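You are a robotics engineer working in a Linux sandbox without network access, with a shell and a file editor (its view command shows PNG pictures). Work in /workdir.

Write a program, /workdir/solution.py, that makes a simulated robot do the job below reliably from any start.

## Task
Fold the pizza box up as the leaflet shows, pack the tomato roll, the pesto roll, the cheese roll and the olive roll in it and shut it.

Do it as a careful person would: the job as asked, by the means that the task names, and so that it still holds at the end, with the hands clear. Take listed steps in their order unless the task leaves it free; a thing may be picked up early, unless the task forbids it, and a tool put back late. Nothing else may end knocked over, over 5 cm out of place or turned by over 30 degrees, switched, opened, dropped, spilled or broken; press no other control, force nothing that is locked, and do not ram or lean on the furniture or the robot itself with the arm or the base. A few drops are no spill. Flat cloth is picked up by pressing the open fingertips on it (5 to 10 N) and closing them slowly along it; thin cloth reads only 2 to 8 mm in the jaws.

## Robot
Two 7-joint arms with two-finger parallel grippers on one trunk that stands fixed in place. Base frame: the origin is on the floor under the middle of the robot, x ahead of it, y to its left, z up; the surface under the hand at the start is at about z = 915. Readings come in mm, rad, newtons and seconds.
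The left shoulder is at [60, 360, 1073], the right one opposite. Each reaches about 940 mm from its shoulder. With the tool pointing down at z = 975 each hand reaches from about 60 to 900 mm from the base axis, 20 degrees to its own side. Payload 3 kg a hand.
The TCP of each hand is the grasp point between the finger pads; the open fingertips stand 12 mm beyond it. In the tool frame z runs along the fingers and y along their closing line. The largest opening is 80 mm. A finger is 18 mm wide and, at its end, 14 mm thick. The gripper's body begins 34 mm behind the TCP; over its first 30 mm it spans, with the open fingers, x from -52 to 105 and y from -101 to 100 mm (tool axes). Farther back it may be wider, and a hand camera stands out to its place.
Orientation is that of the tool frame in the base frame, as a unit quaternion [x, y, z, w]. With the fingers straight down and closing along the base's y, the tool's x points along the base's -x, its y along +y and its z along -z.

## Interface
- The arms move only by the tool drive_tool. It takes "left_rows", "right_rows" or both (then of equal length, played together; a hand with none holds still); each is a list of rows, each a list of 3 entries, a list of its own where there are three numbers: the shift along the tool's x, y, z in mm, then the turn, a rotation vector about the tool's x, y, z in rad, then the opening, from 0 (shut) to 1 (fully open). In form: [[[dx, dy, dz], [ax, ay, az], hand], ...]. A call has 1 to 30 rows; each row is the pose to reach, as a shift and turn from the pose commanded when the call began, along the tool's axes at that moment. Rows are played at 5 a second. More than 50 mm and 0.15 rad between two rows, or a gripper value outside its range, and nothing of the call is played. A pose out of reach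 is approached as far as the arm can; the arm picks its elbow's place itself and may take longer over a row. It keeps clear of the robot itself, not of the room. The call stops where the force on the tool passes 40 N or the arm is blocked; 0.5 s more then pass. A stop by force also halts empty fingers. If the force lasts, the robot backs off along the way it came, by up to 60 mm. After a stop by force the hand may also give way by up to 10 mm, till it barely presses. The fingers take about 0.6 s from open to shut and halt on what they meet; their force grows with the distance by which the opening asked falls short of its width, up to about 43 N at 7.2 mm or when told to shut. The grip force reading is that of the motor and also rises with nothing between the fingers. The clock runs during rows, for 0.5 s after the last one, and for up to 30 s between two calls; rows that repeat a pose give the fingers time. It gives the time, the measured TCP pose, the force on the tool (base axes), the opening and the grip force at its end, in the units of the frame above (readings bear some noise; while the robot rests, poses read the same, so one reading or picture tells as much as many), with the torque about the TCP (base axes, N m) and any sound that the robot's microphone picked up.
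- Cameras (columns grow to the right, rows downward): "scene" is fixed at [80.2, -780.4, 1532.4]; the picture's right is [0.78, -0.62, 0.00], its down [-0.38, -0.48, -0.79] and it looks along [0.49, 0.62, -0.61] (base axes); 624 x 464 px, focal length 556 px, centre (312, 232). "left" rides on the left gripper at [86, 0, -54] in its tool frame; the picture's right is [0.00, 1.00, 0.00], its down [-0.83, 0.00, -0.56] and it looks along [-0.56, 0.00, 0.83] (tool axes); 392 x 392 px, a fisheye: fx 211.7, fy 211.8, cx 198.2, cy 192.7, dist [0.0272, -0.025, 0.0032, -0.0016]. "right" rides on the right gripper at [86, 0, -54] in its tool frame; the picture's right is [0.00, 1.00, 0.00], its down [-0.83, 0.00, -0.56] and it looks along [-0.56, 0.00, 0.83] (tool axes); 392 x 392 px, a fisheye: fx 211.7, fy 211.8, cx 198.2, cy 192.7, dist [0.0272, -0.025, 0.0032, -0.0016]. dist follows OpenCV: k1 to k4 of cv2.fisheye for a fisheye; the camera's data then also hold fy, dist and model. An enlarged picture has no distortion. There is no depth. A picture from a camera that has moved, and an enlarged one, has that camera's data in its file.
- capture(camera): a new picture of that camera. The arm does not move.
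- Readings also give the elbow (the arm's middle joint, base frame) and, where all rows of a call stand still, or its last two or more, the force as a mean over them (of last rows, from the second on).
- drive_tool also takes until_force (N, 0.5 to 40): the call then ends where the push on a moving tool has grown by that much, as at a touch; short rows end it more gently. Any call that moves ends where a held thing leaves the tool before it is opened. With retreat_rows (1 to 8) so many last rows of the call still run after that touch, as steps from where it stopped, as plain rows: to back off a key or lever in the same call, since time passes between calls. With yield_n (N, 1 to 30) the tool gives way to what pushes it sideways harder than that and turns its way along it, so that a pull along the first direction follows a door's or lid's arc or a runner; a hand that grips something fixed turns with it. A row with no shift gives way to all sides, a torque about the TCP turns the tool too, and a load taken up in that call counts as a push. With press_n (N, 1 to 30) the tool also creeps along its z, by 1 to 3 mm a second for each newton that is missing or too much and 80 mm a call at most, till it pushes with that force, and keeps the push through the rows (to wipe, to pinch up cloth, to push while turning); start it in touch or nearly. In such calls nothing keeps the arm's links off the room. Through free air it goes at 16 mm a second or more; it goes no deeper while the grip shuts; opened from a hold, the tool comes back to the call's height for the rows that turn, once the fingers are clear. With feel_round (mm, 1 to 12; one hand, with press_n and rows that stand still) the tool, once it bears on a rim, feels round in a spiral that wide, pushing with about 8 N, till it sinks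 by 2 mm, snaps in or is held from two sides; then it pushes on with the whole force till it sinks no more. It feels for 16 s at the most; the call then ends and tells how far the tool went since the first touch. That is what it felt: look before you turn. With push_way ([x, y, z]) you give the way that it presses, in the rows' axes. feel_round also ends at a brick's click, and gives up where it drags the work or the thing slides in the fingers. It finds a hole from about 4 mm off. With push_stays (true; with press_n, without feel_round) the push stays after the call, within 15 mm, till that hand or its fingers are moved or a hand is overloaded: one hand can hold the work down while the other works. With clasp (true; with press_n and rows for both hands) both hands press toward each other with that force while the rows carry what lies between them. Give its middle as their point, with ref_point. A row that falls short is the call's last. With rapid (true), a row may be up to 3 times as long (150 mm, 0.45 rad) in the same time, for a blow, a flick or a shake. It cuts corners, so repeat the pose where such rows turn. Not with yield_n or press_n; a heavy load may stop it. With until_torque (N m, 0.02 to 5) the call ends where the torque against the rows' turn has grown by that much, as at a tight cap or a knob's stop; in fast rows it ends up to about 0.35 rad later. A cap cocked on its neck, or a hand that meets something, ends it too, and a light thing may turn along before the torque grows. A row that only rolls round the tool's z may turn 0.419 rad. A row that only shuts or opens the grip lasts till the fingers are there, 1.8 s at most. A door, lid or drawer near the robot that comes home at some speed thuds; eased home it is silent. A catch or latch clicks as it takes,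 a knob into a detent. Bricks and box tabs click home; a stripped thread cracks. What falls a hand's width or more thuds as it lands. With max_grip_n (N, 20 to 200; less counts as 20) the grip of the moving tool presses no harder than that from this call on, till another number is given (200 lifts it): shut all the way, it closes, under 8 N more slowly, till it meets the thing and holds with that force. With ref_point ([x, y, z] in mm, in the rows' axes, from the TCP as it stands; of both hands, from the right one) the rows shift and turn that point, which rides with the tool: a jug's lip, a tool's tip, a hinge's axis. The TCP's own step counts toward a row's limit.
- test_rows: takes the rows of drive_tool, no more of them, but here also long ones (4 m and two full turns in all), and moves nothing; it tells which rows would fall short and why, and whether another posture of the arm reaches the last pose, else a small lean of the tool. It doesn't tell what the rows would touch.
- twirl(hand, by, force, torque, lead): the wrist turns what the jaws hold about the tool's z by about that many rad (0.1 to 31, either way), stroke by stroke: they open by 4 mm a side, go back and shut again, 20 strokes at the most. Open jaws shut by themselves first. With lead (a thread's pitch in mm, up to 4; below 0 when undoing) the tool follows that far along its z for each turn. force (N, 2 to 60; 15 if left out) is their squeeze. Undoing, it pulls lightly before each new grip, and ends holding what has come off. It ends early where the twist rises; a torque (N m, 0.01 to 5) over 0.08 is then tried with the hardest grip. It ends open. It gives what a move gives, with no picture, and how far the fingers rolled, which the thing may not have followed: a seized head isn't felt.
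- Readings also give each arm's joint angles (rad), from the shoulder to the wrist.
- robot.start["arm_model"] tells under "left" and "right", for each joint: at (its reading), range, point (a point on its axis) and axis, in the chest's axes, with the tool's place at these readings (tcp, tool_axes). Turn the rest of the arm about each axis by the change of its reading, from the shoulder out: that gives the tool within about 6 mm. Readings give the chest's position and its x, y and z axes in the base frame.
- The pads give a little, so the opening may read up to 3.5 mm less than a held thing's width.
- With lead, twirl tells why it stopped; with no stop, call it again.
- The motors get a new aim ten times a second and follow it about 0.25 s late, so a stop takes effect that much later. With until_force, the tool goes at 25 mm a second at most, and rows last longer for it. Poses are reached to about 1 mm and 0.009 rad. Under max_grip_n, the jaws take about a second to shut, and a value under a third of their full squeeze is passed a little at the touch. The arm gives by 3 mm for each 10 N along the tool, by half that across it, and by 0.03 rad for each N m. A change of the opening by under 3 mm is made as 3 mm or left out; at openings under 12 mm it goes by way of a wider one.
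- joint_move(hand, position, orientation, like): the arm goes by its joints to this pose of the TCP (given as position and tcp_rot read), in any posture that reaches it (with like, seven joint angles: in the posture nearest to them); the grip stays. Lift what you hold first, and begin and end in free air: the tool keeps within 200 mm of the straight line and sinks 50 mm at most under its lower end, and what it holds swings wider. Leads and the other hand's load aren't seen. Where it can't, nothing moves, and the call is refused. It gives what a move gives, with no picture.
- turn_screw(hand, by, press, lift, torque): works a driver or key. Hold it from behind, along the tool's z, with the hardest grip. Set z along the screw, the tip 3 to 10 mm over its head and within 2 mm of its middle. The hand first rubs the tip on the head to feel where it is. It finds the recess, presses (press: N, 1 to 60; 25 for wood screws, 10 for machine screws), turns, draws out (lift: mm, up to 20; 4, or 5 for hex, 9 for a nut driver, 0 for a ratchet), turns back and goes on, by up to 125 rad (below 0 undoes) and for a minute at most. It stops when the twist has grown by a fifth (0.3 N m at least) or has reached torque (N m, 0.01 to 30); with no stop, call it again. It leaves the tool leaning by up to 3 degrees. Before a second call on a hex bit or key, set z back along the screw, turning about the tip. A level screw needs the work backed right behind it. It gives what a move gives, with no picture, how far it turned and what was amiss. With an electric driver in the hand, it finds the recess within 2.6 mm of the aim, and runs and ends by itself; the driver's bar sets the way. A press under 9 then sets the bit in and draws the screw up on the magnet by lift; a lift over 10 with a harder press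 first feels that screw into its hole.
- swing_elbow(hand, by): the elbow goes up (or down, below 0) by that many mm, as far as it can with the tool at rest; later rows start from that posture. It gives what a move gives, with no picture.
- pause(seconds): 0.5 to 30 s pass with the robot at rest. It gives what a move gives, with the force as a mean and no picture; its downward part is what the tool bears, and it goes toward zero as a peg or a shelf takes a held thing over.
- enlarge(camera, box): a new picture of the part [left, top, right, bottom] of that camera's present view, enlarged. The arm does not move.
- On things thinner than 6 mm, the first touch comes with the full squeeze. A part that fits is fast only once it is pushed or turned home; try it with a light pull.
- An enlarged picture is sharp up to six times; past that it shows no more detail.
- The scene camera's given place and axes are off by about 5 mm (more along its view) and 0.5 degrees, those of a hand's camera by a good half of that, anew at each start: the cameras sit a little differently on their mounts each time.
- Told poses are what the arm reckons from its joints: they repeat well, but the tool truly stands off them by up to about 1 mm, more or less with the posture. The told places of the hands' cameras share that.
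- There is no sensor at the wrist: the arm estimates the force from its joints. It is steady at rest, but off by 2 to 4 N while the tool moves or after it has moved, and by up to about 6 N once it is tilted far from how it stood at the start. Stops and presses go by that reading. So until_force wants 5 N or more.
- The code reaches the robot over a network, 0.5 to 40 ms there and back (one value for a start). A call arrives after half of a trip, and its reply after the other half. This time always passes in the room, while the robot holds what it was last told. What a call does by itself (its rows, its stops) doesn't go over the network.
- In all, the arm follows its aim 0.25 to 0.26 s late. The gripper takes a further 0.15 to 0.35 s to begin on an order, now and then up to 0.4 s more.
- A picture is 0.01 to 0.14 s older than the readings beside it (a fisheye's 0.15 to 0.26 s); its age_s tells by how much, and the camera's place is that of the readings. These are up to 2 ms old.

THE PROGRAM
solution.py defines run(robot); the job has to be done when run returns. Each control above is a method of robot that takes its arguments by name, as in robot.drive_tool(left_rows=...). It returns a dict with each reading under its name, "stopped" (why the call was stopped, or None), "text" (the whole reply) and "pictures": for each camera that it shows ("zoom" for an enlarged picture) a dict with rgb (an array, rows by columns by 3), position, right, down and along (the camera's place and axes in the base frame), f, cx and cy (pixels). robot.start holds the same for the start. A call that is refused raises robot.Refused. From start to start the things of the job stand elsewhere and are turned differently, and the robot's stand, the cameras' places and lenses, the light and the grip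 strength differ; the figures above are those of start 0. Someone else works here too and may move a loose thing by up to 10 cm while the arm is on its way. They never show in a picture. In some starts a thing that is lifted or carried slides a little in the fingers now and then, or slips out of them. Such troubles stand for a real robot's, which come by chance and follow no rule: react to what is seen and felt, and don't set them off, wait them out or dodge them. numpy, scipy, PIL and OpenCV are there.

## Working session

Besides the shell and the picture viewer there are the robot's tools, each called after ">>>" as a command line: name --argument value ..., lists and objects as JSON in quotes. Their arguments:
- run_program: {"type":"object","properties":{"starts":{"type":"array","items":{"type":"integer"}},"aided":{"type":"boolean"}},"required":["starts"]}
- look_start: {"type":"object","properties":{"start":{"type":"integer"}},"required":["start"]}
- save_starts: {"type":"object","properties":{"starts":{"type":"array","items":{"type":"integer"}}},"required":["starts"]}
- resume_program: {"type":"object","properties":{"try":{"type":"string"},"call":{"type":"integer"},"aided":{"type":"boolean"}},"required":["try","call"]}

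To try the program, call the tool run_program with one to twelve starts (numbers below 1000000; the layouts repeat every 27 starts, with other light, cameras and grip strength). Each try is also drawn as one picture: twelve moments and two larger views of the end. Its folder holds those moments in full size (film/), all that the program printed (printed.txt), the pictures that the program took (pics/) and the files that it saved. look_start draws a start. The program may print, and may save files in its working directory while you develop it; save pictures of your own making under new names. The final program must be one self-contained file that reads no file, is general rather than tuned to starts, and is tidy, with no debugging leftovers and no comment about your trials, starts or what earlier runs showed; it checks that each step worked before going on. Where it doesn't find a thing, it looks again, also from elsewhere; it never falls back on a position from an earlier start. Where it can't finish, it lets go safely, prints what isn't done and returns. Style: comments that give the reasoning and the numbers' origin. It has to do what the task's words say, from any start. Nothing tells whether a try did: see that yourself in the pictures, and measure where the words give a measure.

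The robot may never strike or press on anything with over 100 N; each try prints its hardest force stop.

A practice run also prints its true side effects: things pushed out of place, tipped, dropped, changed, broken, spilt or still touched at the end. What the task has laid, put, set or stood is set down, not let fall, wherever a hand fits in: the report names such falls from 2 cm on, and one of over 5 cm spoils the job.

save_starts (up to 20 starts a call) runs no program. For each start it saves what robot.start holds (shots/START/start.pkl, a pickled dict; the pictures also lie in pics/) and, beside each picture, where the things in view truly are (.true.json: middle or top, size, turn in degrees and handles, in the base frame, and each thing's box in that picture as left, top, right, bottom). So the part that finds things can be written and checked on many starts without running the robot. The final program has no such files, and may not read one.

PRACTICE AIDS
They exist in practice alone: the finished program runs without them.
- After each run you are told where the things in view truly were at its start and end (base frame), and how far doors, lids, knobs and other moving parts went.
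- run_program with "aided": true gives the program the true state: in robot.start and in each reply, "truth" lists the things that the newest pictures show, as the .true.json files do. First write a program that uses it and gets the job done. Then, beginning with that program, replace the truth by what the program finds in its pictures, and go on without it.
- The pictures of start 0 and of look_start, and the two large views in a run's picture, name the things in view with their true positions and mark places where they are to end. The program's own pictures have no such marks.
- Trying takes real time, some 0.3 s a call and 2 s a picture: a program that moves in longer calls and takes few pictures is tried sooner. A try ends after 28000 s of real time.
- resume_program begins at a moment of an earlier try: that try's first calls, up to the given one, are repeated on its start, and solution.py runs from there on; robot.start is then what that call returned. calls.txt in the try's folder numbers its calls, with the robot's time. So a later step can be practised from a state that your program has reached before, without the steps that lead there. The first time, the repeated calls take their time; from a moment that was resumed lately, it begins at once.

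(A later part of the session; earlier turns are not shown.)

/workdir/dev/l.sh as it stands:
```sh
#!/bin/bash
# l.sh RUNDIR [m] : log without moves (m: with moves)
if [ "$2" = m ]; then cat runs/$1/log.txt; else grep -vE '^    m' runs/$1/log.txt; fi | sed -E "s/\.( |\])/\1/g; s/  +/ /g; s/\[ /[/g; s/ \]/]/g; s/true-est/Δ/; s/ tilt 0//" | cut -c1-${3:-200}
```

```bash
cd /workdir; bash dev/l.sh 054_start7 m 200 | awk '/pack the tomato/{f=1} f' | head -230
```

```text
== pack the tomato roll call 249 t 482
 m250 rest:828 t486 R [62.5 419.7 263.6] e [-1.5 -0.3 -0.4] F [0.9 1.1 -2.5] w 79.8 g 0.1 
 m251 look:832 t489 L [-49.5 -288.5 213.2] e [-0.1 0.1 -0.8] F [0.4 -0.9 0.4] w 79.8 g 0.2 
 loose [[-45.0, -328.0], [-47.0, -246.0], [-127.0, -331.0], [-130.0, -248.0]] true [[-45.0, -327.0, 14.0], [-48.0, -243.0, 14.0], [-129.0, -330.0, 14.0], [-132.0, -246.0, 14.0]]
 m253 rest:828 t490 R [63.6 420.3 263.6] e [-0.4 0.3 -0.4] F [-0.5 1 -3.1] w 79.8 g 0.0 
 m254 pick_roll:1369 t492 L [-45.6 -327.2 180.7] e [-0.2 0.3 -0.3] F [-0.9 -0.5 0.4] w 65.8 g 0.0 
 m255 look:832 t493 L [-45.1 -327.4 100.6] e [0.3 0.1 -0.4] F [0.3 -1.7 0.5] w 65.8 g 0.1 
 m257 pick_roll:1378 t495 L [-42.9 -327.3 40.6] e [0.5 0.3 -0.4] F [1.7 -0.7 0.7] w 65.8 g 0.1 
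 m258 pick_roll:1379 t496 L [-43.3 -327 10.9] e [0.1 0.5 -0.1] F [0.3 -1.2 -0.4] w 65.8 g 0.2 
 m259 pick_roll:1380 t498 L [-43.4 -327 11] e [-0 0.5 0] F [0.4 -1 -0.3] w 43.3 g 4.6 STOP stopped in row 4 (left hand): the held thing left the tool; the commanded pose is now the measured one 
 m260 carry_roll:1391 t499 L [-43 -328 41.7] e [0.3 -0.5 -0.3] F [-0.7 -1.3 -1] w 43.5 g 4.7 
 m261 carry_roll:1394 t506 L [-33.5 32.9 31.7] e [-0.5 -0.1 -0.3] F [0.1 -1.2 -0.7] w 43.5 g 4.5 
 m262 carry_roll:1395 t507 L [-32.9 32.9 9.9] e [0.1 -0.1 -0.1] F [0.8 -1.5 -0.3] w 43.5 g 4.1 
 m263 carry_roll:1399 t509 L [-32.9 32.9 9.9] e [0.1 -0.1 -0.1] F [0.8 -1.4 0] w 59.4 g 0.0 
 m264 carry_roll:1400 t510 L [-32.6 32.9 100] e [0.4 -0.1 0] F [0.6 -0.8 0] w 59.4 g 0.1 
 m265 rest:828 t513 L [63.7 -519.9 264.2] e [-0.3 0.1 0.2] F [-1 -0.1 -0.2] w 80.0 g 0.0 
 m266 look:832 t517 R [-25.6 19.8 214] e [0.4 -0.2 0] F [-0.6 0.5 -0.6] w 79.8 g 0.1 
 #267 fit ok [624.4 -65.1 180.3] share 0.78 doubt 0.5 Δ u 0.4 v -1.1 yaw 0.7 | back=35 front=90 inner=99 Fbe=86 Ffe=90 Fwing=90 Fside=89 Nbe=88 Nside=89 top=80
 packed [[-34.0, 29.0]] astray []
== pack the pesto roll call 267 t 517
 m268 rest:828 t519 R [64.3 420.1 264.7] e [0.3 0.1 0.7] F [2.2 -0.3 -1.6] w 79.8 g 0.0 
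 m269 look:832 t522 L [-48.1 -289.1 213.9] e [0.1 -0.1 -0.1] F [0.3 -1 -0.5] w 80.0 g 0.0 
 loose [[-46.0, -246.0], [-126.0, -332.0], [-130.0, -248.0]] true [[-35.0, 29.0, 13.0], [-47.0, -244.0, 14.0], [-128.0, -331.0, 14.0], [-131.0, -247.0, 14.0]]
 m271 rest:828 t523 R [64.3 419.8 263.8] e [0.3 -0.2 -0.2] F [-0.2 1.9 -2.3] w 79.8 g 0.0 
 m272 pick_roll:1369 t524 L [-46.1 -246.2 181] e [0.1 -0.2 0] F [-0.9 -2.1 -0.3] w 66.0 g 0.0 
 m273 look:832 t525 L [-46 -246.4 101.1] e [0.2 -0.4 0.1] F [0.2 -0.8 -0.5] w 66.0 g 0.0 
 m275 pick_roll:1378 t526 L [-44.8 -245.5 40.7] e [0.4 -0.5 -0.3] F [0.7 -1.6 0.8] w 66.0 g 0.0 
 m276 pick_roll:1379 t528 L [-45.3 -245.1 11.2] e [-0.1 -0.1 0.2] F [-0.9 -1.6 0.6] w 66.0 g 0.0 
 m277 pick_roll:1380 t529 L [-45.2 -245 11] e [-0 0 0] F [-0.8 -1.7 0.2] w 38.1 g 16.4 STOP stopped in row 4 (left hand): the held thing left the tool; the commanded pose is now the measured one 
 m278 carry_roll:1391 t531 L [-45 -245.2 42.3] e [0.2 -0.2 0.3] F [0.3 -1.1 0.1] w 43.2 g 0.1 
!! pack the pesto roll: the fingers have come up empty
 m279 withdraw:1523 t532 R [64.4 419.9 263.8] e [0.1 -0 0] F [-2.1 1.5 -1.5] w 79.8 g 0.1 
 m280 withdraw:1523 t533 R [64.4 420.2 313.7] e [0.2 0.5 -0.1] F [0.6 0.2 -1.6] w 79.8 g 0.1 
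 m281 withdraw:1523 t534 R [64.5 420.2 313.9] e [0.3 0.5 0.1] F [0.3 -0.4 -1.1] w 79.8 g 0.1 
 m283 withdraw:1523 t538 L [-45.1 -245.1 42.4] e [0.1 -0.1 0.4] F [-0.6 -0.8 0] w 59.2 g 0.0 
 m284 withdraw:1523 t538 L [-45.2 -245 91.8] e [-0 0 -0.2] F [0.3 -2.2 -0.5] w 59.2 g 0.0 
 m285 withdraw:1523 t541 L [-44.6 -244.9 270.7] e [0.6 0.1 0.7] F [-0.7 -2.1 -0.5] w 59.2 g 0.0 
 m287 rest:828 t544 L [64.4 -520.2 263.1] e [0.4 -0.2 -0.9] F [0.4 -0.7 0.2] w 80.0 g 0.1 
 m288 look:832 t547 R [-25.7 18.7 214] e [0.3 -1.3 0] F [1 2.5 -1.2] w 79.8 g 0.0 
 #289 fit ok [623.6 -64.9 180.6] share 0.69 doubt 0.4 Δ u -0.4 v -0.9 yaw 0.4 | back=35 front=90 inner=99 Fbe=86 Ffe=90 Fwing=90 Fside=89 Nbe=88 Nside=89 top=80
 packed [[-35.0, 29.0]] astray []
 m290 rest:828 t551 R [63.9 418.4 264] e [-0.1 -1.6 0] F [0.4 0.6 -1] w 79.8 g 0.1 
 m291 look:832 t553 L [-49.5 -288.4 213.6] e [0.7 0.3 -0.4] F [0.7 -2.2 1.4] w 80.0 g 0.0 
 loose [[-48.0, -246.0], [-129.0, -331.0], [-132.0, -247.0]] true [[-36.0, 29.0, 13.0], [-49.0, -245.0, 14.0], [-130.0, -331.0, 14.0], [-133.0, -247.0, 14.0]]
 m293 rest:828 t555 R [63.8 419.7 263.7] e [-0.2 -0.3 -0.3] F [0.6 2 -2.6] w 79.8 g 0.2 
 m294 pick_roll:1369 t556 L [-47.4 -246.1 180.7] e [0.8 -0.4 -0.3] F [-0.8 -1.2 0.2] w 66.0 g 0.1 
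 m295 look:832 t557 L [-47.6 -245.7 100.8] e [0.6 0.1 -0.2] F [-0.6 -1.1 0.1] w 66.0 g 0.1 
 m297 pick_roll:1378 t558 L [-46 -245.9 40.8] e [1.2 -0.1 -0.2] F [0.7 -1.2 -0.1] w 66.0 g 0.1 
 m298 pick_roll:1379 t560 L [-46.2 -246.1 10.7] e [1.1 -0.3 -0.3] F [0.5 -0.8 0] w 66.0 g 0.0 
 m299 pick_roll:1380 t561 L [-46.2 -246.1 10.8] e [1 -0.3 -0.2] F [0.7 -0.5 -0.1] w 42.5 g 1.6 STOP stopped in row 2 (left hand): the held thing left the tool; the commanded pose is now the measured o
 m300 carry_roll:1391 t562 L [-47.4 -246.1 41.4] e [-0.1 -0.3 -0.6] F [0.3 -1.7 -1.1] w 42.5 g 2.2 
 m301 carry_roll:1394 t567 L [32.6 33 32.5] e [-0.4 -0 0.5] F [-0 -1.6 0.2] w 42.5 g 1.9 
 m302 carry_roll:1395 t569 L [32.6 33.1 10.1] e [-0.4 0.1 0.1] F [-0.1 -0.8 -0.3] w 42.5 g 2.5 
 m303 carry_roll:1399 t570 L [32.6 33.1 10.1] e [-0.4 0.1 0.1] F [-0.2 -0.6 0] w 59.5 g 0.0 
 m304 carry_roll:1400 t572 L [32.6 33 99.4] e [-0.4 0 -0.6] F [0.3 -1.3 -1] w 59.5 g 0.0 
 m305 rest:828 t575 L [65 -520.9 264.1] e [1 -0.9 0.1] F [1.4 -1 -0.4] w 80.0 g 0.1 
 m306 look:832 t578 R [-25.4 19.6 214.4] e [0.6 -0.4 0.4] F [1.2 2.5 -0.1] w 79.8 g 0.1 
 #307 fit ok [624.1 -65.4 180.4] share 0.76 doubt 0.5 Δ u 0.1 v -1.4 yaw 0.6 | back=35 front=90 inner=99 Fbe=86 Ffe=90 Fwing=90 Fside=89 Nbe=88 Nside=89 top=80
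 packed [[32.0, 34.0], [-34.0, 29.0]] astray []
== pack the cheese roll call 307 t 578
 m308 rest:828 t582 R [63.6 419.1 264] e [-0.4 -0.9 -0] F [0.1 1.7 -1.2] w 79.8 g 0.1 
 m309 look:832 t584 L [-48.8 -289 214] e [-0 0.3 0] F [-0.1 0.1 0.2] w 80.0 g 0.1 
 loose [[-127.0, -331.0], [-131.0, -248.0]] true [[-36.0, 29.0, 13.0], [31.0, 34.0, 13.0], [-128.0, -332.0, 14.0], [-132.0, -248.0, 14.0]]
 m311 rest:828 t586 R [63.9 419.7 263.9] e [-0.1 -0.3 -0.1] F [-0.9 1.1 -0.8] w 79.8 g 0.1 
 m312 pick_roll:1369 t587 L [-126.6 -332.3 181] e [0.2 -1 0] F [0.2 -2.6 -0.3] w 66.0 g 0.1 
 m313 look:832 t589 L [-126.5 -331.9 100.7] e [0.3 -0.6 -0.3] F [0.8 -1.4 -1.2] w 66.0 g 0.0 
 m315 pick_roll:1378 t590 L [-126.5 -332.1 41] e [0.3 0.2 0] F [1.3 -1.5 -0.3] w 66.0 g 0.0 
 m316 pick_roll:1379 t592 L [-126.6 -332.3 10.8] e [0.2 0 -0.2] F [1.3 -1.5 1] w 66.0 g 0.0 
 m317 pick_roll:1380 t593 L [-126.6 -332.3 10.8] e [0.2 0 -0.2] F [1.4 -1.6 0.7] w 37.8 g 14.2 STOP stopped in row 2 (left hand): the held thing left the tool; the commanded pose is now the measured o
 m318 carry_roll:1391 t594 L [-126.4 -332.8 41.5] e [0.4 -0.5 -0.5] F [0.9 -2.7 -1.4] w 43.1 g 0.0 
!! pack the cheese roll: the fingers have come up empty
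 m319 withdraw:1523 t596 R [63.9 419.8 264] e [0 0 0.1] F [-0.5 2.3 -0.4] w 79.8 g 0.1 
 m320 withdraw:1523 t596 R [63.9 420.1 313.9] e [0 0.3 0] F [-0.1 1.4 -1.5] w 79.8 g 0.0 
 m321 withdraw:1523 t597 R [64 420.1 314] e [0.1 0.3 0.1] F [0.6 1 -1.2] w 79.8 g 0.1 
 m323 withdraw:1523 t600 L [-126.5 -332.7 41.8] e [0.3 -0.4 -0.2] F [1.2 -2.7 -1] w 59.1 g 0.2 
 m324 withdraw:1523 t601 L [-115.7 -332.5 90.2] e [-0.5 -0.1 -0.4] F [1 -1.2 -1.4] w 59.1 g 0.0 
 m325 withdraw:1523 t604 L [-115.3 -332.2 269.6] e [-0.2 0.2 -0.4] F [0.3 -2.4 -0.3] w 59.1 g 0.1 
 m327 rest:828 t607 L [64.9 -521.1 264.1] e [0.9 -1.1 0.1] F [-0.2 -1.9 -0.5] w 80.0 g 0.1 
 m328 look:832 t609 R [-26.7 21.2 213.8] e [-0.7 1.2 -0.2] F [-0.7 0.8 -0.6] w 79.8 g 0.1 
 #329 fit ok [624 -64.8 180.3] share 0.75 doubt 0.5 Δ u 0.0 v -0.8 yaw 0.7 | back=35 front=90 inner=99 Fbe=86 Ffe=90 Fwing=90 Fside=89 Nbe=88 Nside=89 top=80
 packed [[-35.0, 30.0], [32.0, 34.0]] astray []
 m330 rest:828 t612 R [63.1 421.2 264.8] e [-0.9 1.2 0.8] F [-0.2 0.5 0.1] w 79.8 g 0.0 
 m331 look:832 t614 L [-47.9 -289.6 212.1] e [0.6 -0.8 -1.9] F [0.3 -2 -0.4] w 80.0 g 0.2 
 loose [[-128.0, -333.0], [-129.0, -248.0]] true [[-36.0, 29.0, 13.0], [31.0, 35.0, 13.0], [-130.0, -332.0, 14.0], [-131.0, -247.0, 14.0]]
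 m333 rest:828 t615 R [63.1 421 264.4] e [-0.9 1 0.4] F [1.1 1.2 -0.9] w 79.8 g 0.0 
 m334 pick_roll:1369 t616 L [-128.1 -333.2 182.3] e [0.4 -0.4 1.3] F [0.9 -0.8 -0.1] w 66.0 g 0.1 
 m335 look:832 t618 L [-128.1 -333.2 101.1] e [0.4 -0.5 0.1] F [1.6 -2.6 -0.6] w 66.0 g 0.2 
 m337 pick_roll:1378 t619 L [-127.6 -333.7 40.9] e [0.9 -1 -0.1] F [1.7 -1.4 0.5] w 66.0 g 0.0 
 m338 pick_roll:1379 t621 L [-127.7 -334 12.3] e [0.8 -1.2 1.3] F [1.3 -1.4 2.4] w 66.0 g 0.1 
 m339 pick_roll:1380 t622 L [-127.3 -333.7 12.2] e [1.2 -1 1.2] F [0.7 -2.8 2.6] w 42.9 g 2.8 STOP stopped in row 2 (left hand): the held thing left the tool; the commanded pose is now the measured on
 m340 carry_roll:1391 t623 L [-128.5 -332.8 42.1] e [0 0 0.1] F [-0.8 -1.7 -1] w 42.6 g 1.4 
!! pack the cheese roll: the fingers have come up empty
 m341 withdraw:1523 t624 R [63.1 420.8 264.4] e [-0.1 0 0] F [-0.4 1.3 -2.5] w 79.8 g 0.1 
 m342 withdraw:1523 t625 R [63.4 420.9 313.6] e [0.1 0.4 -0.8] F [0.4 0.7 -2.8] w 79.8 g 0.0 
 m343 withdraw:1523 t626 R [63.5 420.8 314.1] e [0.2 0.3 -0.3] F [0.8 0.1 -1.8] w 79.8 g 0.0 
 m345 withdraw:1523 t630 L [-128.7 -333.3 42] e [-0.3 -0.5 -0] F [0.4 -1.4 -0.7] w 58.6 g 0.0 
 m346 withdraw:1523 t631 L [-116.9 -332.8 89.8] e [-0.5 0 -0.7] F [0.8 -2.1 0.3] w 58.6 g 0.1 
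 m347 withdraw:1523 t633 L [-115.7 -333 269.7] e [0.7 -0.2 -0.3] F [-0 -1.8 -0.7] w 58.6 g 0.0 
 m349 rest:828 t636 L [64.6 -520.1 263.4] e [0.6 -0.1 -0.6] F [-0.3 -1.8 1.1] w 79.6 g 0.1 
 m350 look:832 t639 R [-26.3 19.6 214.5] e [-0.3 -0.4 0.5] F [1.3 1.3 -0.3] w 79.8 g 0.1 
 #351 fit ok [625.1 -64.3 180.4] share 0.75 doubt 0.5 Δ u 1.1 v -0.3 yaw 0.6 | back=35 front=90 inner=99 Fbe=86 Ffe=90 Fwing=90 Fside=89 Nbe=88 Nside=89 top=80
 packed [[33.0, 34.0], [-34.0, 29.0]] astray []
 m352 rest:828 t643 R [62.1 418.2 263.7] e [-1.9 -1.8 -0.3] F [2.8 1.1 -1.5] w 79.8 g 0.2 
 m353 look:832 t645 L [-47.1 -288 212.8] e [0.6 0.2 -1.2] F [-0.2 -2.2 -0.1] w 79.6 g 0.0 
 loose [[-129.0, -334.0], [-128.0, -237.0]] true [[-35.0, 30.0, 13.0], [32.0, 36.0, 13.0], [-130.0, -333.0, 14.0], [-129.0, -236.0, 14.0]]
 m355 rest:828 t647 R [63.1 419.9 264.4] e [-0.9 -0.1 0.4] F [0.4 1 -2.2] w 79.8 g 0.0 
 m356 pick_roll:1369 t648 L [-127.7 -334.6 179.7] e [1.1 -0.4 -1.3] F [2.4 -2 0.1] w 65.6 g 0.2 
 m357 look:832 t650 L [-127.7 -334.3 99.3] e [1.1 -0.1 -1.7] F [0.7 -1.4 0.7] w 65.6 g 0.0 
 m359 pick_roll:1378 t651 L [-125.7 -334.8 39] e [2.1 -0.6 -2] F [1.2 -1.2 0.5] w 65.6 g 0.0 
 m360 pick_roll:1379 t653 L [-126.4 -334.7 12.4] e [1.3 -0.6 1.4] F [1.8 -1.7 6.6] w 65.6 g 0.0 
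 m361 pick_roll:1380 t655 L [-126.6 -335.1 12.7] e [1.2 -0.9 1.7] F [1 -1.7 2] w 43.9 g 2.8 STOP stopped in row 6 (left hand): the held thing left the tool; the commanded pose is now the measured one 
 m362 carry_roll:1391 t656 L [-128.3 -334.4 41.6] e [-0.5 -0.2 -0.4] F [1.2 -1.9 -0.1] w 43.8 g 2.0 
 m363 carry_roll:1394 t663 L [-32.8 -32.8 32.1] e [0.2 0.2 0.1] F [0.7 -1.3 0.2] w 43.7 g 2.7 
 m364 carry_roll:1395 t664 L [-33 -32.5 11.5] e [-0 0.5 1.5] F [0.8 -1.3 2.6] w 43.7 g 2.3 
 m365 carry_roll:1399 t666 L [-33.3 -32.8 10.3] e [-0.3 0.2 0.3] F [-0.3 -0.5 0.2] w 58.7 g 0.1 
 m366 carry_roll:1400 t667 L [-33.3 -33.4 100.5] e [-0.3 -0.4 0.5] F [-0 -0.6 -0.1] w 58.7 g 0.0 
 m367 rest:828 t670 L [64.7 -520.8 263.9] e [0.7 -0.8 -0.1] F [0.1 -0.2 -1] w 79.8 g 0.0 
 m368 look:832 t674 R [-25.8 19.2 213.7] e [0.2 -0.8 -0.3] F [-0.1 2.5 0] w 79.8 g 0.1 
 #369 fit ok [624.3 -65 180.4] share 0.76 doubt 0.5 Δ u 0.3 v -1.0 yaw 0.6 | back=35 front=90 inner=99 Fbe=86 Ffe=90 Fwing=90 Fside=89 Nbe=88 Nside=89 top=80
 packed [[-35.0, -30.0], [-34.0, 29.0], [32.0, 34.0]] astray []
== pack the olive roll call 369 t 674
 m370 rest:828 t677 R [63.6 419.8 264.6] e [-0.4 -0.2 0.6] F [0.7 0.1 0.1] w 79.8 g 0.0 
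 m371 look:832 t679 L [-48.6 -288.9 213.4] e [0 -0 -0.6] F [-0.5 -1 0.1] w 79.8 g 0.0 
 loose [[-129.0, -229.0]] true [[-35.0, 29.0, 13.0], [32.0, 35.0, 13.0], [-37.0, -32.0, 13.0], [-128.0, -229.0, 14.0]]
 m373 rest:828 t680 R [64.7 420.1 263.8] e [0.7 0.1 -0.2] F [-0.5 0.1 -1.3] w 79.8 g 0.0 
 m374 pick_roll:1369 t681 L [-128.3 -229.4 180.7] e [0.4 -0.5 -0.3] F [0.9 -1.9 0.7] w 65.7 g 0.1 
 m375 look:832 t683 L [-128.4 -228.7 100.7] e [0.2 0.2 -0.3] F [0.3 -1.7 -0.7] w 65.7 g 0.1 
 m377 pick_roll:1378 t684 L [-125.2 -229.2 41] e [0.4 -0.3 -0] F [0.7 -3.1 0.1] w 65.7 g 0.1 
 m378 pick_roll:1379 t686 L [-125.6 -228.5 11] e [0 0.4 -0] F [0.2 -2.4 1] w 65.7 g 0.0 
 m379 pick_roll:1380 t688 L [-125.6 -228.4 11.1] e [0 0.5 0.1] F [0.2 -2.6 1.2] w 43.7 g 4.3 STOP stopped in row 6 (left hand): the held thing left the tool; the commanded pose is now the measured one
 m380 carry_roll:1391 t689 L [-125.2 -228.7 41.7] e [0.4 0.2 -0.3] F [-0 -1.7 -0.9] w 43.7 g 4.0 
 m381 carry_roll:1394 t693 L [32.9 -33.4 32.1] e [-0.1 -0.4 0.1] F [0.3 -1.7 0.1] w 43.7 g 3.6 
 m382 carry_roll:1395 t695 L [33.1 -33.2 10.7] e [0.1 -0.2 0.7] F [0.4 -1.6 2.3] w 43.8 g 4.2 
 m383 carry_roll:1399 t696 L [33 -33.1 9.9] e [-0 -0.1 -0.1] F [-0.2 -1.6 0.5] w 58.9 g 0.0 
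 m384 carry_roll:1400 t698 L [33 -33.4 99.7] e [0 -0.4 -0.3] F [-0.2 -1.4 -1] w 58.9 g 0.0 
 m385 rest:828 t701 L [64.5 -520 264.6] e [0.5 -0 0.6] F [-0.5 -1.6 0.3] w 79.8 g 0.0 
 m386 look:832 t704 R [-26.9 19.8 214.3] e [-0.9 -0.2 0.3] F [0.8 1.1 -1.3] w 79.8 g 0.0 
 #387 fit ok [624.2 -65 180.4] share 0.72 doubt 0.5 Δ u 0.2 v -1.0 yaw 0.6 | back=35 front=90 inner=99 Fbe=86 Ffe=90 Fwing=90 Fside=89 Nbe=88 Nside=89 top=80
 packed [[30.0, -36.0], [-36.0, -30.0], [-35.0, 29.0], [32.0, 34.0]] astray []
== shut the lid call 387 t 704
 m388 look:832 t706 R [33.4 179.8 274.3] e [-0.6 -0.2 0.3] F [1.8 0.7 -2.1] w 79.8 g 0.0 
 #389 fit ok [621 -64.7 181.4] share 0.85 doubt 0.6 back:35/34.8 Δ u -3.0 v -0.6 yaw -0.4 | back=35 Fbe=86 Fwing=90 Fside=89 flap=58 Nbe=88 Nwing=91 Nside=89
 m390 shut:1457 t710 R [-3.1 352.6 190.1] e [-3.1 30.5 130.9] F [1.5 1.4 -2.2] w 79.8 g 0.0 STOP stopped in row 16 (right hand): the force on the tool passed its limit at 60 N (the readings are from a
!! shut the lid: stopped in row 16 (right hand): the force on the tool passed its limit at 60 N (the readings are from after the stop); the commanded pose is now the measured one
 m391 withdraw:1523 t711 R [-3.6 352.3 191.2] e [-0.6 -0.3 1.1] F [1.1 1 4.2] w 79.8 g 0.2 
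 m392 withdraw:1523 t712 R [-1.1 374.4 233.6] e [-0.4 1.7 -2.3] F [-1 0.3 -1.9] w 79.8 g 0.1 
 m393 withdraw:1523 t713 R [-1.9 376.2 268.1] e [-1.2 3.5 -1.9] F [1.9 0.4 -2.9] w 79.8 g 0.1 
 m395 withdraw:1523 t718 L [51.8 -520.8 264.1] e [-1 0.8 -0.9] F [-0.4 -1.4 -1.4] w 79.8 g 0.1 
 m396 withdraw:1523 t719 L [52.2 -520.8 313.6] e [-0.9 1 -1.4] F [-0.7 -1.5 -2.2] w 79.8 g 0.0 
 m397 withdraw:1523 t720 L [52.3 -520.9 313.4] e [-0.8 0.9 -1.6] F [-0.3 -1.7 -1.9] w 79.8 g 0.1 
 m399 look:832 t724 R [43.7 40 193.3] e [-0.3 0 -0.7] F [1.1 1.9 -1] w 79.8 g 0.0 
 #400 fit ok [624.7 -64.9 180.5] share 0.95 doubt 0.3 Δ u 0.7 v -0.9 yaw 0.5 | back=35 inner=99 Fbe=86 Fside=89 Nbe=88 Nfe=90 Nwing=91 Nside=89 top=80
 m401 look:832 t726 R [33.6 179.8 273.5] e [-0.4 -0.2 -0.5] F [0.8 1.3 -1.6] w 79.8 g 0.1 
 #402 fit ok [621.5 -64.9 181.2] share 0.82 doubt 0.4 back:35/34.8 Δ u -2.5 v -0.8 yaw -0.2 | back=35 Fbe=86 Fwing=90 Fside=89 flap=58 Nbe=88 Nwing=91 Nside=89
 m403 shut:1457 t730 R [-5.1 352.9 186.2] e [-5.1 30.8 127] F [1.1 -0.6 1.5] w 79.8 g 0.1 STOP stopped in row 16 (right hand): the force on the tool passed its limit at 58 N (the readings are from aft
!! shut the lid: stopped in row 16 (right hand): the force on the tool passed its limit at 58 N (the readings are from after the stop); the commanded pose is now the measured one
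 m404 withdraw:1523 t731 R [-4.9 352.8 188] e [0.2 -0.1 1.8] F [2 -1.6 3.8] w 79.8 g 0.0 
 m405 withdraw:1523 t732 R [-2.1 374.4 231.3] e [1.2 1.5 -0.7] F [1.5 0.2 -0.7] w 79.8 g 0.0 
 m406 withdraw:1523 t733 R [-2.7 375.5 269.1] e [0.6 2.6 -0.9] F [3.2 2 -0.7] w 79.8 g 0.0 
 m408 withdraw:1523 t739 L [98.2 -300.5 381] e [0.6 1.3 -0.8] F [0.2 -0.9 -1] w 79.8 g 0.1 
 m409 withdraw:1523 t740 L [98.9 -300.6 432.1] e [0.8 1.4 0.3] F [0.4 -2 -1.5] w 79.8 g 0.1 
 m410 withdraw:1523 t740 L [98.6 -300.7 431.5] e [0.6 1.3 -0.3] F [-0.2 -1.8 -1.3] w 79.8 g 0.0 
 m412 look:832 t743 R [44 39.8 193.2] e [-0 -0.2 -0.8] F [0.9 0.3 -3] w 79.8 g 0.1 
 #413 fit ok [624.5 -65 180.5] share 0.96 doubt 0.3 Δ u 0.5 v -1.0 yaw 0.5 | back=35 inner=99 Fbe=86 Fside=89 Nbe=88 Nfe=90 Nwing=91 Nside=89 top=80
 m414 look:832 t745 R [34.4 180.9 273.2] e [0.4 0.9 -0.8] F [2.1 -1 -0.7] w 79.8 g 0.1 
 #415 fit ok [621.8 -64.7 181.4] share 0.78 doubt 0.5 back:35/34.8 Δ u -2.2 v -0.7 yaw -0.4 | back=35 Fbe=86 Fwing=90 Fside=89 flap=58 Nbe=88 Nwing=91 Nside=89
 m416 shut:1457 t749 R [1.7 322.2 57.7] e [1.7 0.1 -1.5] F [-0.4 1.2 -2.3] w 79.8 g 0.1 
 m417 shut:1458 t754 L [1.6 -115.5 36.7] e [1.6 -1 -1.5] F [1.2 -2.4 -0.3] w 79.8 g 0.0 
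 m418 shut:1460 t755 L [1.3 -98.4 36.8] e [1.3 -0.9 -1.4] F [0.8 -3.1 -0.5] w 79.8 g 0.1 
 m419 bend_lid:1410 t758 R [0.1 138.7 195.9] e [0.1 1 -0.4] F [2.1 1.3 -1.8] w 79.8 g 0.0 
 m420 bend_lid:1411 t761 R [0.5 100.5 112.8] e [0.5 0.6 -0.9] F [2.1 2.8 -2.4] w 79.8 g 0.0 
 m421 bend_lid:1412 t765 R [0.1 44.7 88] e [0.1 0.5 0] F [3.5 2.2 1.7] w 79.8 g 0.1 
 m422 bend_lid:1413 t768 R [1.2 249.9 105.4] e [1.2 -0.3 -0.7] F [1.5 -0.5 -1.1] w 79.8 g 0.0 
 m423 lower_lid:1426 t772 R [0.7 196.1 67.2] e [0.7 -0.2 -0.4] F [0.4 0.8 -2] w 79.8 g 0.1 
 m424 lower_lid:1427 t774 R [0.2 113.8 79.7] e [0.2 0.4 -0.9] F [0.9 3.3 -2.6] w 79.8 g 0.0 
 m425 lower_lid:1428 t776 R [0.6 61.3 77.5] e [0.6 0 -0.5] F [1.9 4.6 -1] w 79.8 g 0.0 
 m426 lower_lid:1430 t778 R [0.2 58.8 51.8] e [0.2 0.4 -0.6] F [0.8 3.1 2.1] w 79.8 g 0.0 
 m427 tuck_flap:1439 t780 L [1.5 -105.1 92.7] e [1.5 -0.8 -0.9] F [0.8 -3.1 -0.2] w 79.8 g 0.1 
 m428 tuck_flap:1441 t783 L [0.9 -83.5 77.4] e [0.9 -3 -1.2] F [0.2 -7.4 -1.3] w 79.8 g 0.1 
 m429 tuck_flap:1443 t785 L [0.8 -87.3 58.5] e [0.8 -2.2 -1.4] F [0.6 -6 0.5] w 79.8 g 0.2 R [0.1 57.7 48.7] e [0.1 1.3 0.3] F [0.4 4.6 0.8] w 80.0 g 1.3 
 m430 tuck_flap:1445 t787 L [1.8 -106.2 60.3] e [1.8 -1.1 -1.6] F [1.2 -2.4 -1.8] w 79.8 g 0.0 
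 m431 tuck_flap:1446 t789 L [1.7 -67.7 95.5] e [1.7 -0.5 -1.1] F [-0.8 -3 0.2] w 79.8 g 0.1 
 m432 tuck_flap:1448 t793 L [1.3 -68.2 54] e [1.3 -1 -1.7] F [0.6 -3.5 0] w 79.8 g 0.1 
 m433 tuck_flap:1450 t795 L [1.1 -156.4 191.6] e [1.1 -1.2 -1.1] F [0.1 -2.7 -0.7] w 79.8 g 0.0 R [0.6 72 253] e [0.6 0.5 -0.6] F [0.7 1.4 -0.9] w 79.8 g 0.1 
 m434 look:832 t797 R [44 40.2 193.2] e [-0 0.2 -0.8] F [0.9 0.5 -0.5] w 79.8 g 0.0 
 #435 fit ok [625.2 -62.8 180.6] share 0.80 doubt 0.4 lid:51/94.1 back:90/87.5 Δ u 0.2 v -1.8 yaw 0.4 | back=88 front=90 inner=99 lid=94 flap=86 Nbe=90 Nfe=90 Nwing=90 Nside=90 top=80
!! shut the lid: the look shows it undone
 m436 look:832 t799 R [35 180.8 273.1] e [1 0.8 -0.9] F [-0.1 -0.6 -1.8] w 79.8 g 0.0 
 #437 fit ok [621.3 -62.1 181.1] share 0.62 doubt 0.5 back:121/ Δ u -3.7 v -1.0 yaw -0.1 | front=90 inner=99 Ffe=90 lid=94 flap=86 Nfe=90 Nwing=90 Nside=90 top=80
 m438 shut:1457 t803 R [0.9 322.6 217.3] e [0.9 0.5 -1.9] F [1.9 1.8 -0.7] w 79.8 g 0.1 
 m439 shut:1458 t807 L [1.5 -115.4 37.3] e [1.5 -0.9 -0.9] F [1 -3.1 -0.1] w 79.8 g 0.1 
 m440 shut:1460 t808 L [1.1 -98.5 36.6] e [1.1 -1 -1.6] F [0.3 -3.5 -0.9] w 79.8 g 0.0 
 m441 lower_lid:1426 t811 R [1 196.3 66.3] e [1 -0.1 -1.3] F [0.7 2 -1.9] w 79.8 g 0.0 
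 m442 lower_lid:1427 t813 R [1.1 112.9 79.6] e [1.1 -0.5 -1] F [1.7 2.7 -0.3] w 79.8 g 0.0 
 m443 lower_lid:1428 t816 R [0.9 61.7 77.3] e [0.9 0.4 -0.7] F [1.4 2.8 -1.2] w 79.8 g 0.0 
 m444 lower_lid:1430 t818 R [0.9 59.7 52.4] e [0.9 1.4 -0] F [-0.6 1.4 0.1] w 79.9 g 0.5 
 m445 tuck_flap:1439 t819 L [0.8 -105.4 93.1] e [0.8 -1 -0.6] F [1.2 -2.4 -1] w 79.8 g 0.0 
 m446 tuck_flap:1441 t823 L [1.4 -81.2 77.4] e [1.4 -0.7 -1.2] F [0.5 -3.3 -1.5] w 79.8 g 0.1 
 m447 tuck_flap:1443 t825 L [1 -86.3 58.8] e [1 -1.2 -1.1] F [0 -2.9 0] w 79.8 g 0.1 R [0.7 56.5 48.1] e [0.7 0.1 -0.3] F [2.5 2.1 -2.3] w 79.8 g 0.1 
 m448 tuck_flap:1445 t826 L [1.3 -106 61.3] e [1.3 -0.9 -0.6] F [1.3 -2.5 -1.1] w 79.8 g 0.1 
 m449 tuck_flap:1446 t828 L [1.4 -68.4 95.4] e [1.4 -1.3 -1.2] F [0.3 -2.8 0.8] w 79.8 g 0.1 
 m450 tuck_flap:1448 t833 L [1.1 -68.9 54.4] e [1.1 -1.8 -1.2] F [0.7 -2.2 -0.3] w 79.8 g 0.0 
 m451 tuck_flap:1450 t834 L [1 -155.6 191.8] e [1 -0.5 -0.9] F [1.4 -2.4 -1] w 79.8 g 0.0 R [0.2 72 253.6] e [0.2 0.5 -0] F [1.5 2.4 -0.8] w 79.8 g 0.0 
 m452 look:832 t836 R [44 40.2 193.9] e [0 0.2 -0.1] F [-0.1 2.1 -1] w 79.8 g 0.1 
 #453 fit ok [625.6 -61 180.6] share 0.92 doubt 0.4 lid:89/94.1 back:89/87.5 Δ u 0.5 v -2.0 yaw 0.4 | back=88 front=90 inner=99 lid=94 flap=86 Nbe=90 Nfe=90 Nwing=90 Nside=90 top=80
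!! The box is folded, packed and shut.
 end t 836.1 back=88 front=90 inner=99 Fside=90 lid=94 Nwing=90 Nside=90 top=80
```

```bash
cd /workdir; ls runs/054_start7 | grep -v '^v' ; sed -n '255,262p;273,279p;315,318p' runs/054_start7/calls.txt | cut -c1-400; grep -n -i -E "pick|carry|roll" runs/051*/log.txt | cut -c1-220 | head -50
```

```text
calls.txt
film
film.png
log.txt
pics
printed.txt
solution.py
states.txt
255 493.2 s drive_tool
256 493.2 s capture
257 494.6 s drive_tool
258 496.3 s drive_tool
259 497.9 s drive_tool
260 499.0 s drive_tool
261 505.6 s drive_tool
262 507.1 s drive_tool
273 525.1 s drive_tool
274 525.1 s capture
275 526.5 s drive_tool
276 528.2 s drive_tool
277 529.4 s drive_tool
278 530.6 s drive_tool
279 532.0 s drive_tool
315 590.0 s drive_tool
316 591.7 s drive_tool
317 593.0 s drive_tool
318 594.1 s drive_tool
67:    m242 pack_roll:1220 t445 L [-106.4 -229.8  159.9] e [-0.2  0.4 -0.1] F [ 0.5 -1.9  1.8] w 64.0 g 0.0  
69:    m245 pack_roll:1227 t447 L [-108.  -228.9   10.6] e [ 0.3 -0.7 -0.4] F [-2.  -1.   3.2] w 64.0 g 0.0  
70:    m246 pack_roll:1228 t449 L [-108.  -228.8   10.7] e [ 0.2 -0.6 -0.3] F [-2.  -1.   3.2] w 43.8 g 4.0  
71:    m247 pack_roll:1229 t452 L [-33.7  31.6  67.6] e [-0.7 -1.4 -0.4] F [-1.4 -1.1  1. ] w 43.8 g 3.9  
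72:    m248 pack_roll:1230 t453 L [-32.7  32.6  29.5] e [ 0.3 -0.4 -0.5] F [-1.3 -0.3  0.8] w 43.8 g 3.6  
73:    m249 pack_roll:1231 t454 L [-33.2  32.3   9.6] e [-0.2 -0.7 -0.4] F [-0.9 -1.1  2.7] w 43.8 g 4.0  
74:    m250 pack_roll:1232 t456 L [-33.3  32.1   9.3] e [-0.3 -0.9 -0.7] F [-0.6 -0.4  1.5] w 58.6 g 0.0  
75:    m251 pack_roll:1233 t457 L [-33.   32.6  84. ] e [-0.  -0.4 -1. ] F [-1.1 -0.3  0.6] w 58.6 g 0.0  
77:    m254 pack_roll:1220 t462 L [-103.4 -312.6  160. ] e [-0.1 -0.4  0. ] F [-1.  -0.3  0.6] w 63.7 g 0.1  
79:    m257 pack_roll:1227 t464 L [-103.3 -315.3   11.8] e [ 0.  -0.1  0.8] F [-1.1 -0.6  2.4] w 63.7 g 0.0  
80:    m258 pack_roll:1228 t466 L [-103.3 -315.4   11.7] e [ 0.  -0.2  0.7] F [-0.8 -0.3  1.4] w 44.2 g 4.0 STOP stopped in row 6 (left hand): the held thing left the tool; the commanded pose is now the measured one 
81:    m259 pack_roll:1229 t470 L [31.7 32.3 68.6] e [-1.3 -0.7  0.6] F [-0.2  0.1  0.1] w 44.2 g 2.8  
82:    m260 pack_roll:1230 t471 L [32.4 32.  29.6] e [-0.6 -1.  -0.4] F [-1.2 -1.9  1.4] w 44.2 g 3.1  
83:    m261 pack_roll:1231 t472 L [32.3 31.9 10.8] e [-0.7 -1.1  0.8] F [-1.4 -0.8  1.6] w 44.2 g 3.9  
84:    m262 pack_roll:1232 t475 L [33.  33.  10.6] e [-0.   0.   0.6] F [-1.4 -0.6  1.9] w 59.2 g 0.1  
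85:    m263 pack_roll:1233 t476 L [31.8 33.  85.4] e [-1.2  0.   0.4] F [-2.2 -0.8  0.3] w 59.2 g 0.0  
87:    m266 pack_roll:1220 t479 L [ -23.9 -227.3  160.5] e [-0.6 -0.1  0.5] F [-0.8  0.   1.6] w 64.3 g 0.1  
89:    m269 pack_roll:1227 t482 L [ -21.5 -227.7   10.2] e [-0.3  0.5 -0.8] F [-1.7 -2.2  1.7] w 64.3 g 0.1  
90:    m270 pack_roll:1228 t484 L [ -21.5 -228.    10.4] e [-0.3  0.2 -0.6] F [-2.  -1.9  1.6] w 44.2 g 3.5  
91:    m271 pack_roll:1229 t486 L [-33.6 -33.2  67.6] e [-0.6 -0.2 -0.4] F [-1.  -2.  -0.2] w 44.2 g 3.4  
92:    m272 pack_roll:1230 t487 L [-33.  -33.1  30.4] e [ 0.  -0.1  0.4] F [-0.7 -0.5  1.7] w 44.2 g 2.8  
93:    m273 pack_roll:1231 t488 L [-33.6 -33.3  10.1] e [-0.6 -0.3  0.1] F [-2.3 -1.5  2.9] w 44.2 g 3.8  
94:    m274 pack_roll:1232 t490 L [-33.6 -33.3  10.2] e [-0.6 -0.3  0.2] F [-2.3 -1.4  3.1] w 59.2 g 0.0  
95:    m275 pack_roll:1233 t491 L [-33.2 -33.   84.9] e [-0.2 -0.  -0.1] F [-0.8 -0.5  0.2] w 59.2 g 0.1  
97:    m278 pack_roll:1220 t495 L [ -19.9 -309.2  160.1] e [ 0.4 -0.   0.1] F [-0.9  0.3  0.8] w 64.0 g 0.0  
99:    m281 pack_roll:1227 t498 L [ -20.  -308.3   11.1] e [ 0.3 -0.1  0.1] F [-2.   0.1  2.1] w 64.0 g 0.0  
100:    m282 pack_roll:1228 t500 L [ -20.  -308.4   11. ] e [ 0.3 -0.2  0. ] F [-1.9  0.1  1.9] w 43.8 g 3.3  
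101:    m283 pack_roll:1229 t503 L [ 32.8 -32.7  67.9] e [-0.2  0.3 -0.1] F [-1.  -2.2  0.7] w 43.8 g 4.0  
102:    m284 pack_roll:1230 t504 L [ 32.9 -32.8  30.1] e [-0.1  0.2  0.1] F [-0.7 -0.9  2. ] w 43.8 g 3.7  
103:    m285 pack_roll:1231 t505 L [ 32.5 -32.4  10. ] e [-0.5  0.6  0. ] F [-1.1 -1.6  1.1] w 43.8 g 3.9  
104:    m286 pack_roll:1232 t507 L [ 32.5 -32.4  10. ] e [-0.5  0.6  0. ] F [-1.1 -1.6  1.3] w 58.9 g 0.1  
105:    m287 pack_roll:1233 t508 L [ 32.5 -32.7  85.8] e [-0.5  0.3  0.8] F [-2.3 -0.8  0. ] w 58.9 g 0.0  
```

```bash
cd /workdir; grep -n -B2 -A14 "def pick_roll\|def pack" bak/src_051/f_job.py | sed -n 1,90p; grep -h -i "held thing" runs/04[3]*/log.txt runs/04[3]*/printed.txt | cut -c1-260 | head
```

```text
# 7 grip 48.9 t 333.9 L tip [ -91.3 -193.4   10. ] err [0. 0. 0.] F [-0.9 -2.3  1.2] w 49.0 g 0.9 other 1 stopped in row 4 (left hand): the held thing left the tool; the commanded pose is now the  
# 8 grip 45.8 t 335.1 L tip [ -91.3 -193.7   11.1] err [0. 0. 0.] F [-1.  -2.6  0.7] w 45.4 g 2.5 other 1 stopped in row 5 (left hand): the held thing left the tool; the commanded pose is now the  
# 34 grip 47.8 t 367.5 L tip [  -6.8 -190.7   11.3] err [0. 0. 0.] F [-2.  -0.8  1.2] w 47.4 g 2.0 other 2 stopped in row 3 (left hand): the held thing left the tool; the commanded pose is now the  
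# 35 grip 44.7 t 368.8 L tip [  -6.8 -190.7   11.4] err [0. 0. 0.] F [-2.1 -0.8  1.1] w 44.8 g 3.0 other 2 stopped in row 5 (left hand): the held thing left the tool; the commanded pose is now the  
# 49 grip 46.8 t 387.9 L tip [  -4.7 -274.    11.6] err [0. 0. 0.] F [-0.8 -0.3  1.2] w 46.7 g 1.1 other 1 stopped in row 3 (left hand): the held thing left the tool; the commanded pose is now the  
# 50 grip 43.7 t 389.1 L tip [  -4.7 -274.    11.6] err [0. 0. 0.] F [-0.8 -0.3  1.2] w 43.5 g 4.3 other 1 stopped in row 5 (left hand): the held thing left the tool; the commanded pose is now the  
# 51 grip 40.6 t 390.6 L tip [  -4.2 -274.3   11.2] err [0. 0. 0.] F [-0.5 -0.   2.8] w 40.6 g 2.0 other 1 stopped in row 5 (left hand): the held thing left the tool; the commanded pose is now the  grep: bak/src_051/f_job.py: No such file or directory
```

```bash
cd /workdir; ls runs/054_start7/film runs/054_start7/pics | head -30 | tr '\n' ' '; cat runs/054_start7/printed.txt | cut -c1-200; sed -n 386,404p runs/054_start7/calls.txt | tr '\n' ';'
```

```text
runs/054_start7/film: 00_0s.png 01_40s.png 02_64s.png 03_109s.png 04_161s.png 05_205s.png 06_285s.png 07_356s.png 08_493s.png 09_679s.png 10_758s.png 11_837s.png  runs/054_start7/pics: 000_left.json 000_left.png 000_right.json 000_right.png 000_scene.json 000_scene.png 002_right.json 002_right.png 005_right.json 005_right.png 007_right.json 007_right.png 010_right.json 010_right.png 012_right.json fold in the near back ear: the look shows it undone
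pack the pesto roll: the fingers have come up empty
pack the cheese roll: the fingers have come up empty
pack the cheese roll: the fingers have come up empty
shut the lid: stopped in row 16 (right hand): the force on the tool passed its limit at 60 N (the readings are from after the stop); the commanded pose is now the measure
shut the lid: stopped in row 16 (right hand): the force on the tool passed its limit at 58 N (the readings are from after the stop); the commanded pose is now the measure
shut the lid: the look shows it undone
The box is folded, packed and shut.
386 703.9 s drive_tool;387 703.9 s capture;388 706.1 s drive_tool;389 706.1 s capture;390 709.9 s drive_tool;391 711.2 s drive_tool;392 712.1 s drive_tool;393 713.0 s drive_tool;394 717.0 s joint_move;395 718.3 s drive_tool;396 719.2 s drive_tool;397 720.0 s drive_tool;398 722.1 s joint_move;399 723.8 s drive_tool;400 723.8 s capture;401 725.8 s drive_tool;402 725.8 s capture;403 729.6 s drive_tool;404 731.0 s drive_tool;
```

View /workdir/runs/054_start7/film.png

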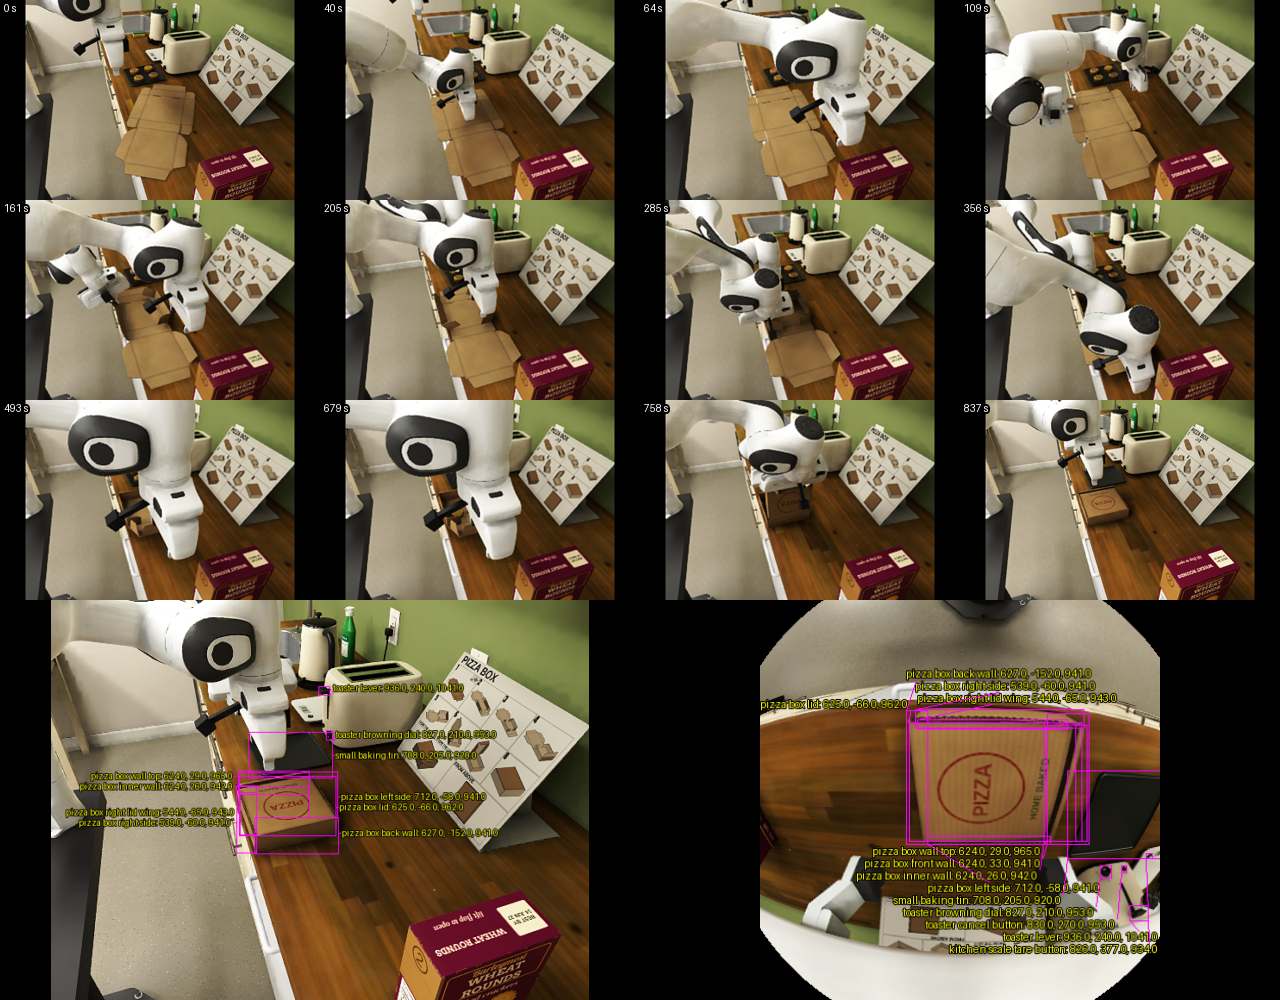

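```bash
cd /workdir; cat dev/show.py; python3 dev/show.py 054_start7:435 054_start7:453 054_start7:437; grep room runs/054_start*/log.txt
```

```text
# show.py run:n ... : draw the saved fits
exec(open('dev/tv.py').read())
ims=[]
for a in sys.argv[1:]:
    run,n=a.split(':'); v,fr,an,d=pk(glob.glob(f'runs/{run}')[0][5:],int(n))
    im=draw(v,Fit(fr,an,v.mount,0,0)); cv2.putText(im,a,(5,20),0,.6,(0,255,255),1); ims.append(im)
while len(ims)%2: ims.append(0*ims[0])
cv2.imwrite('pics/s.png',np.vstack([np.hstack(ims[i:i+2]) for i in range(0,len(ims),2)]))
runs/054_start1/log.txt:  room 73.0 -646.0 counter [ 586.7 -241.4  180. ]
runs/054_start6/log.txt:  room 82.0 -690.0 counter [ 285.6 -222.7  180. ]
runs/054_start7/log.txt:  room 124.0 -544.0 counter [534.9 -87.2 180. ]
runs/054_start8/log.txt:  room -75.0 -738.0 counter [ 586.1 -336.4  180. ]
```

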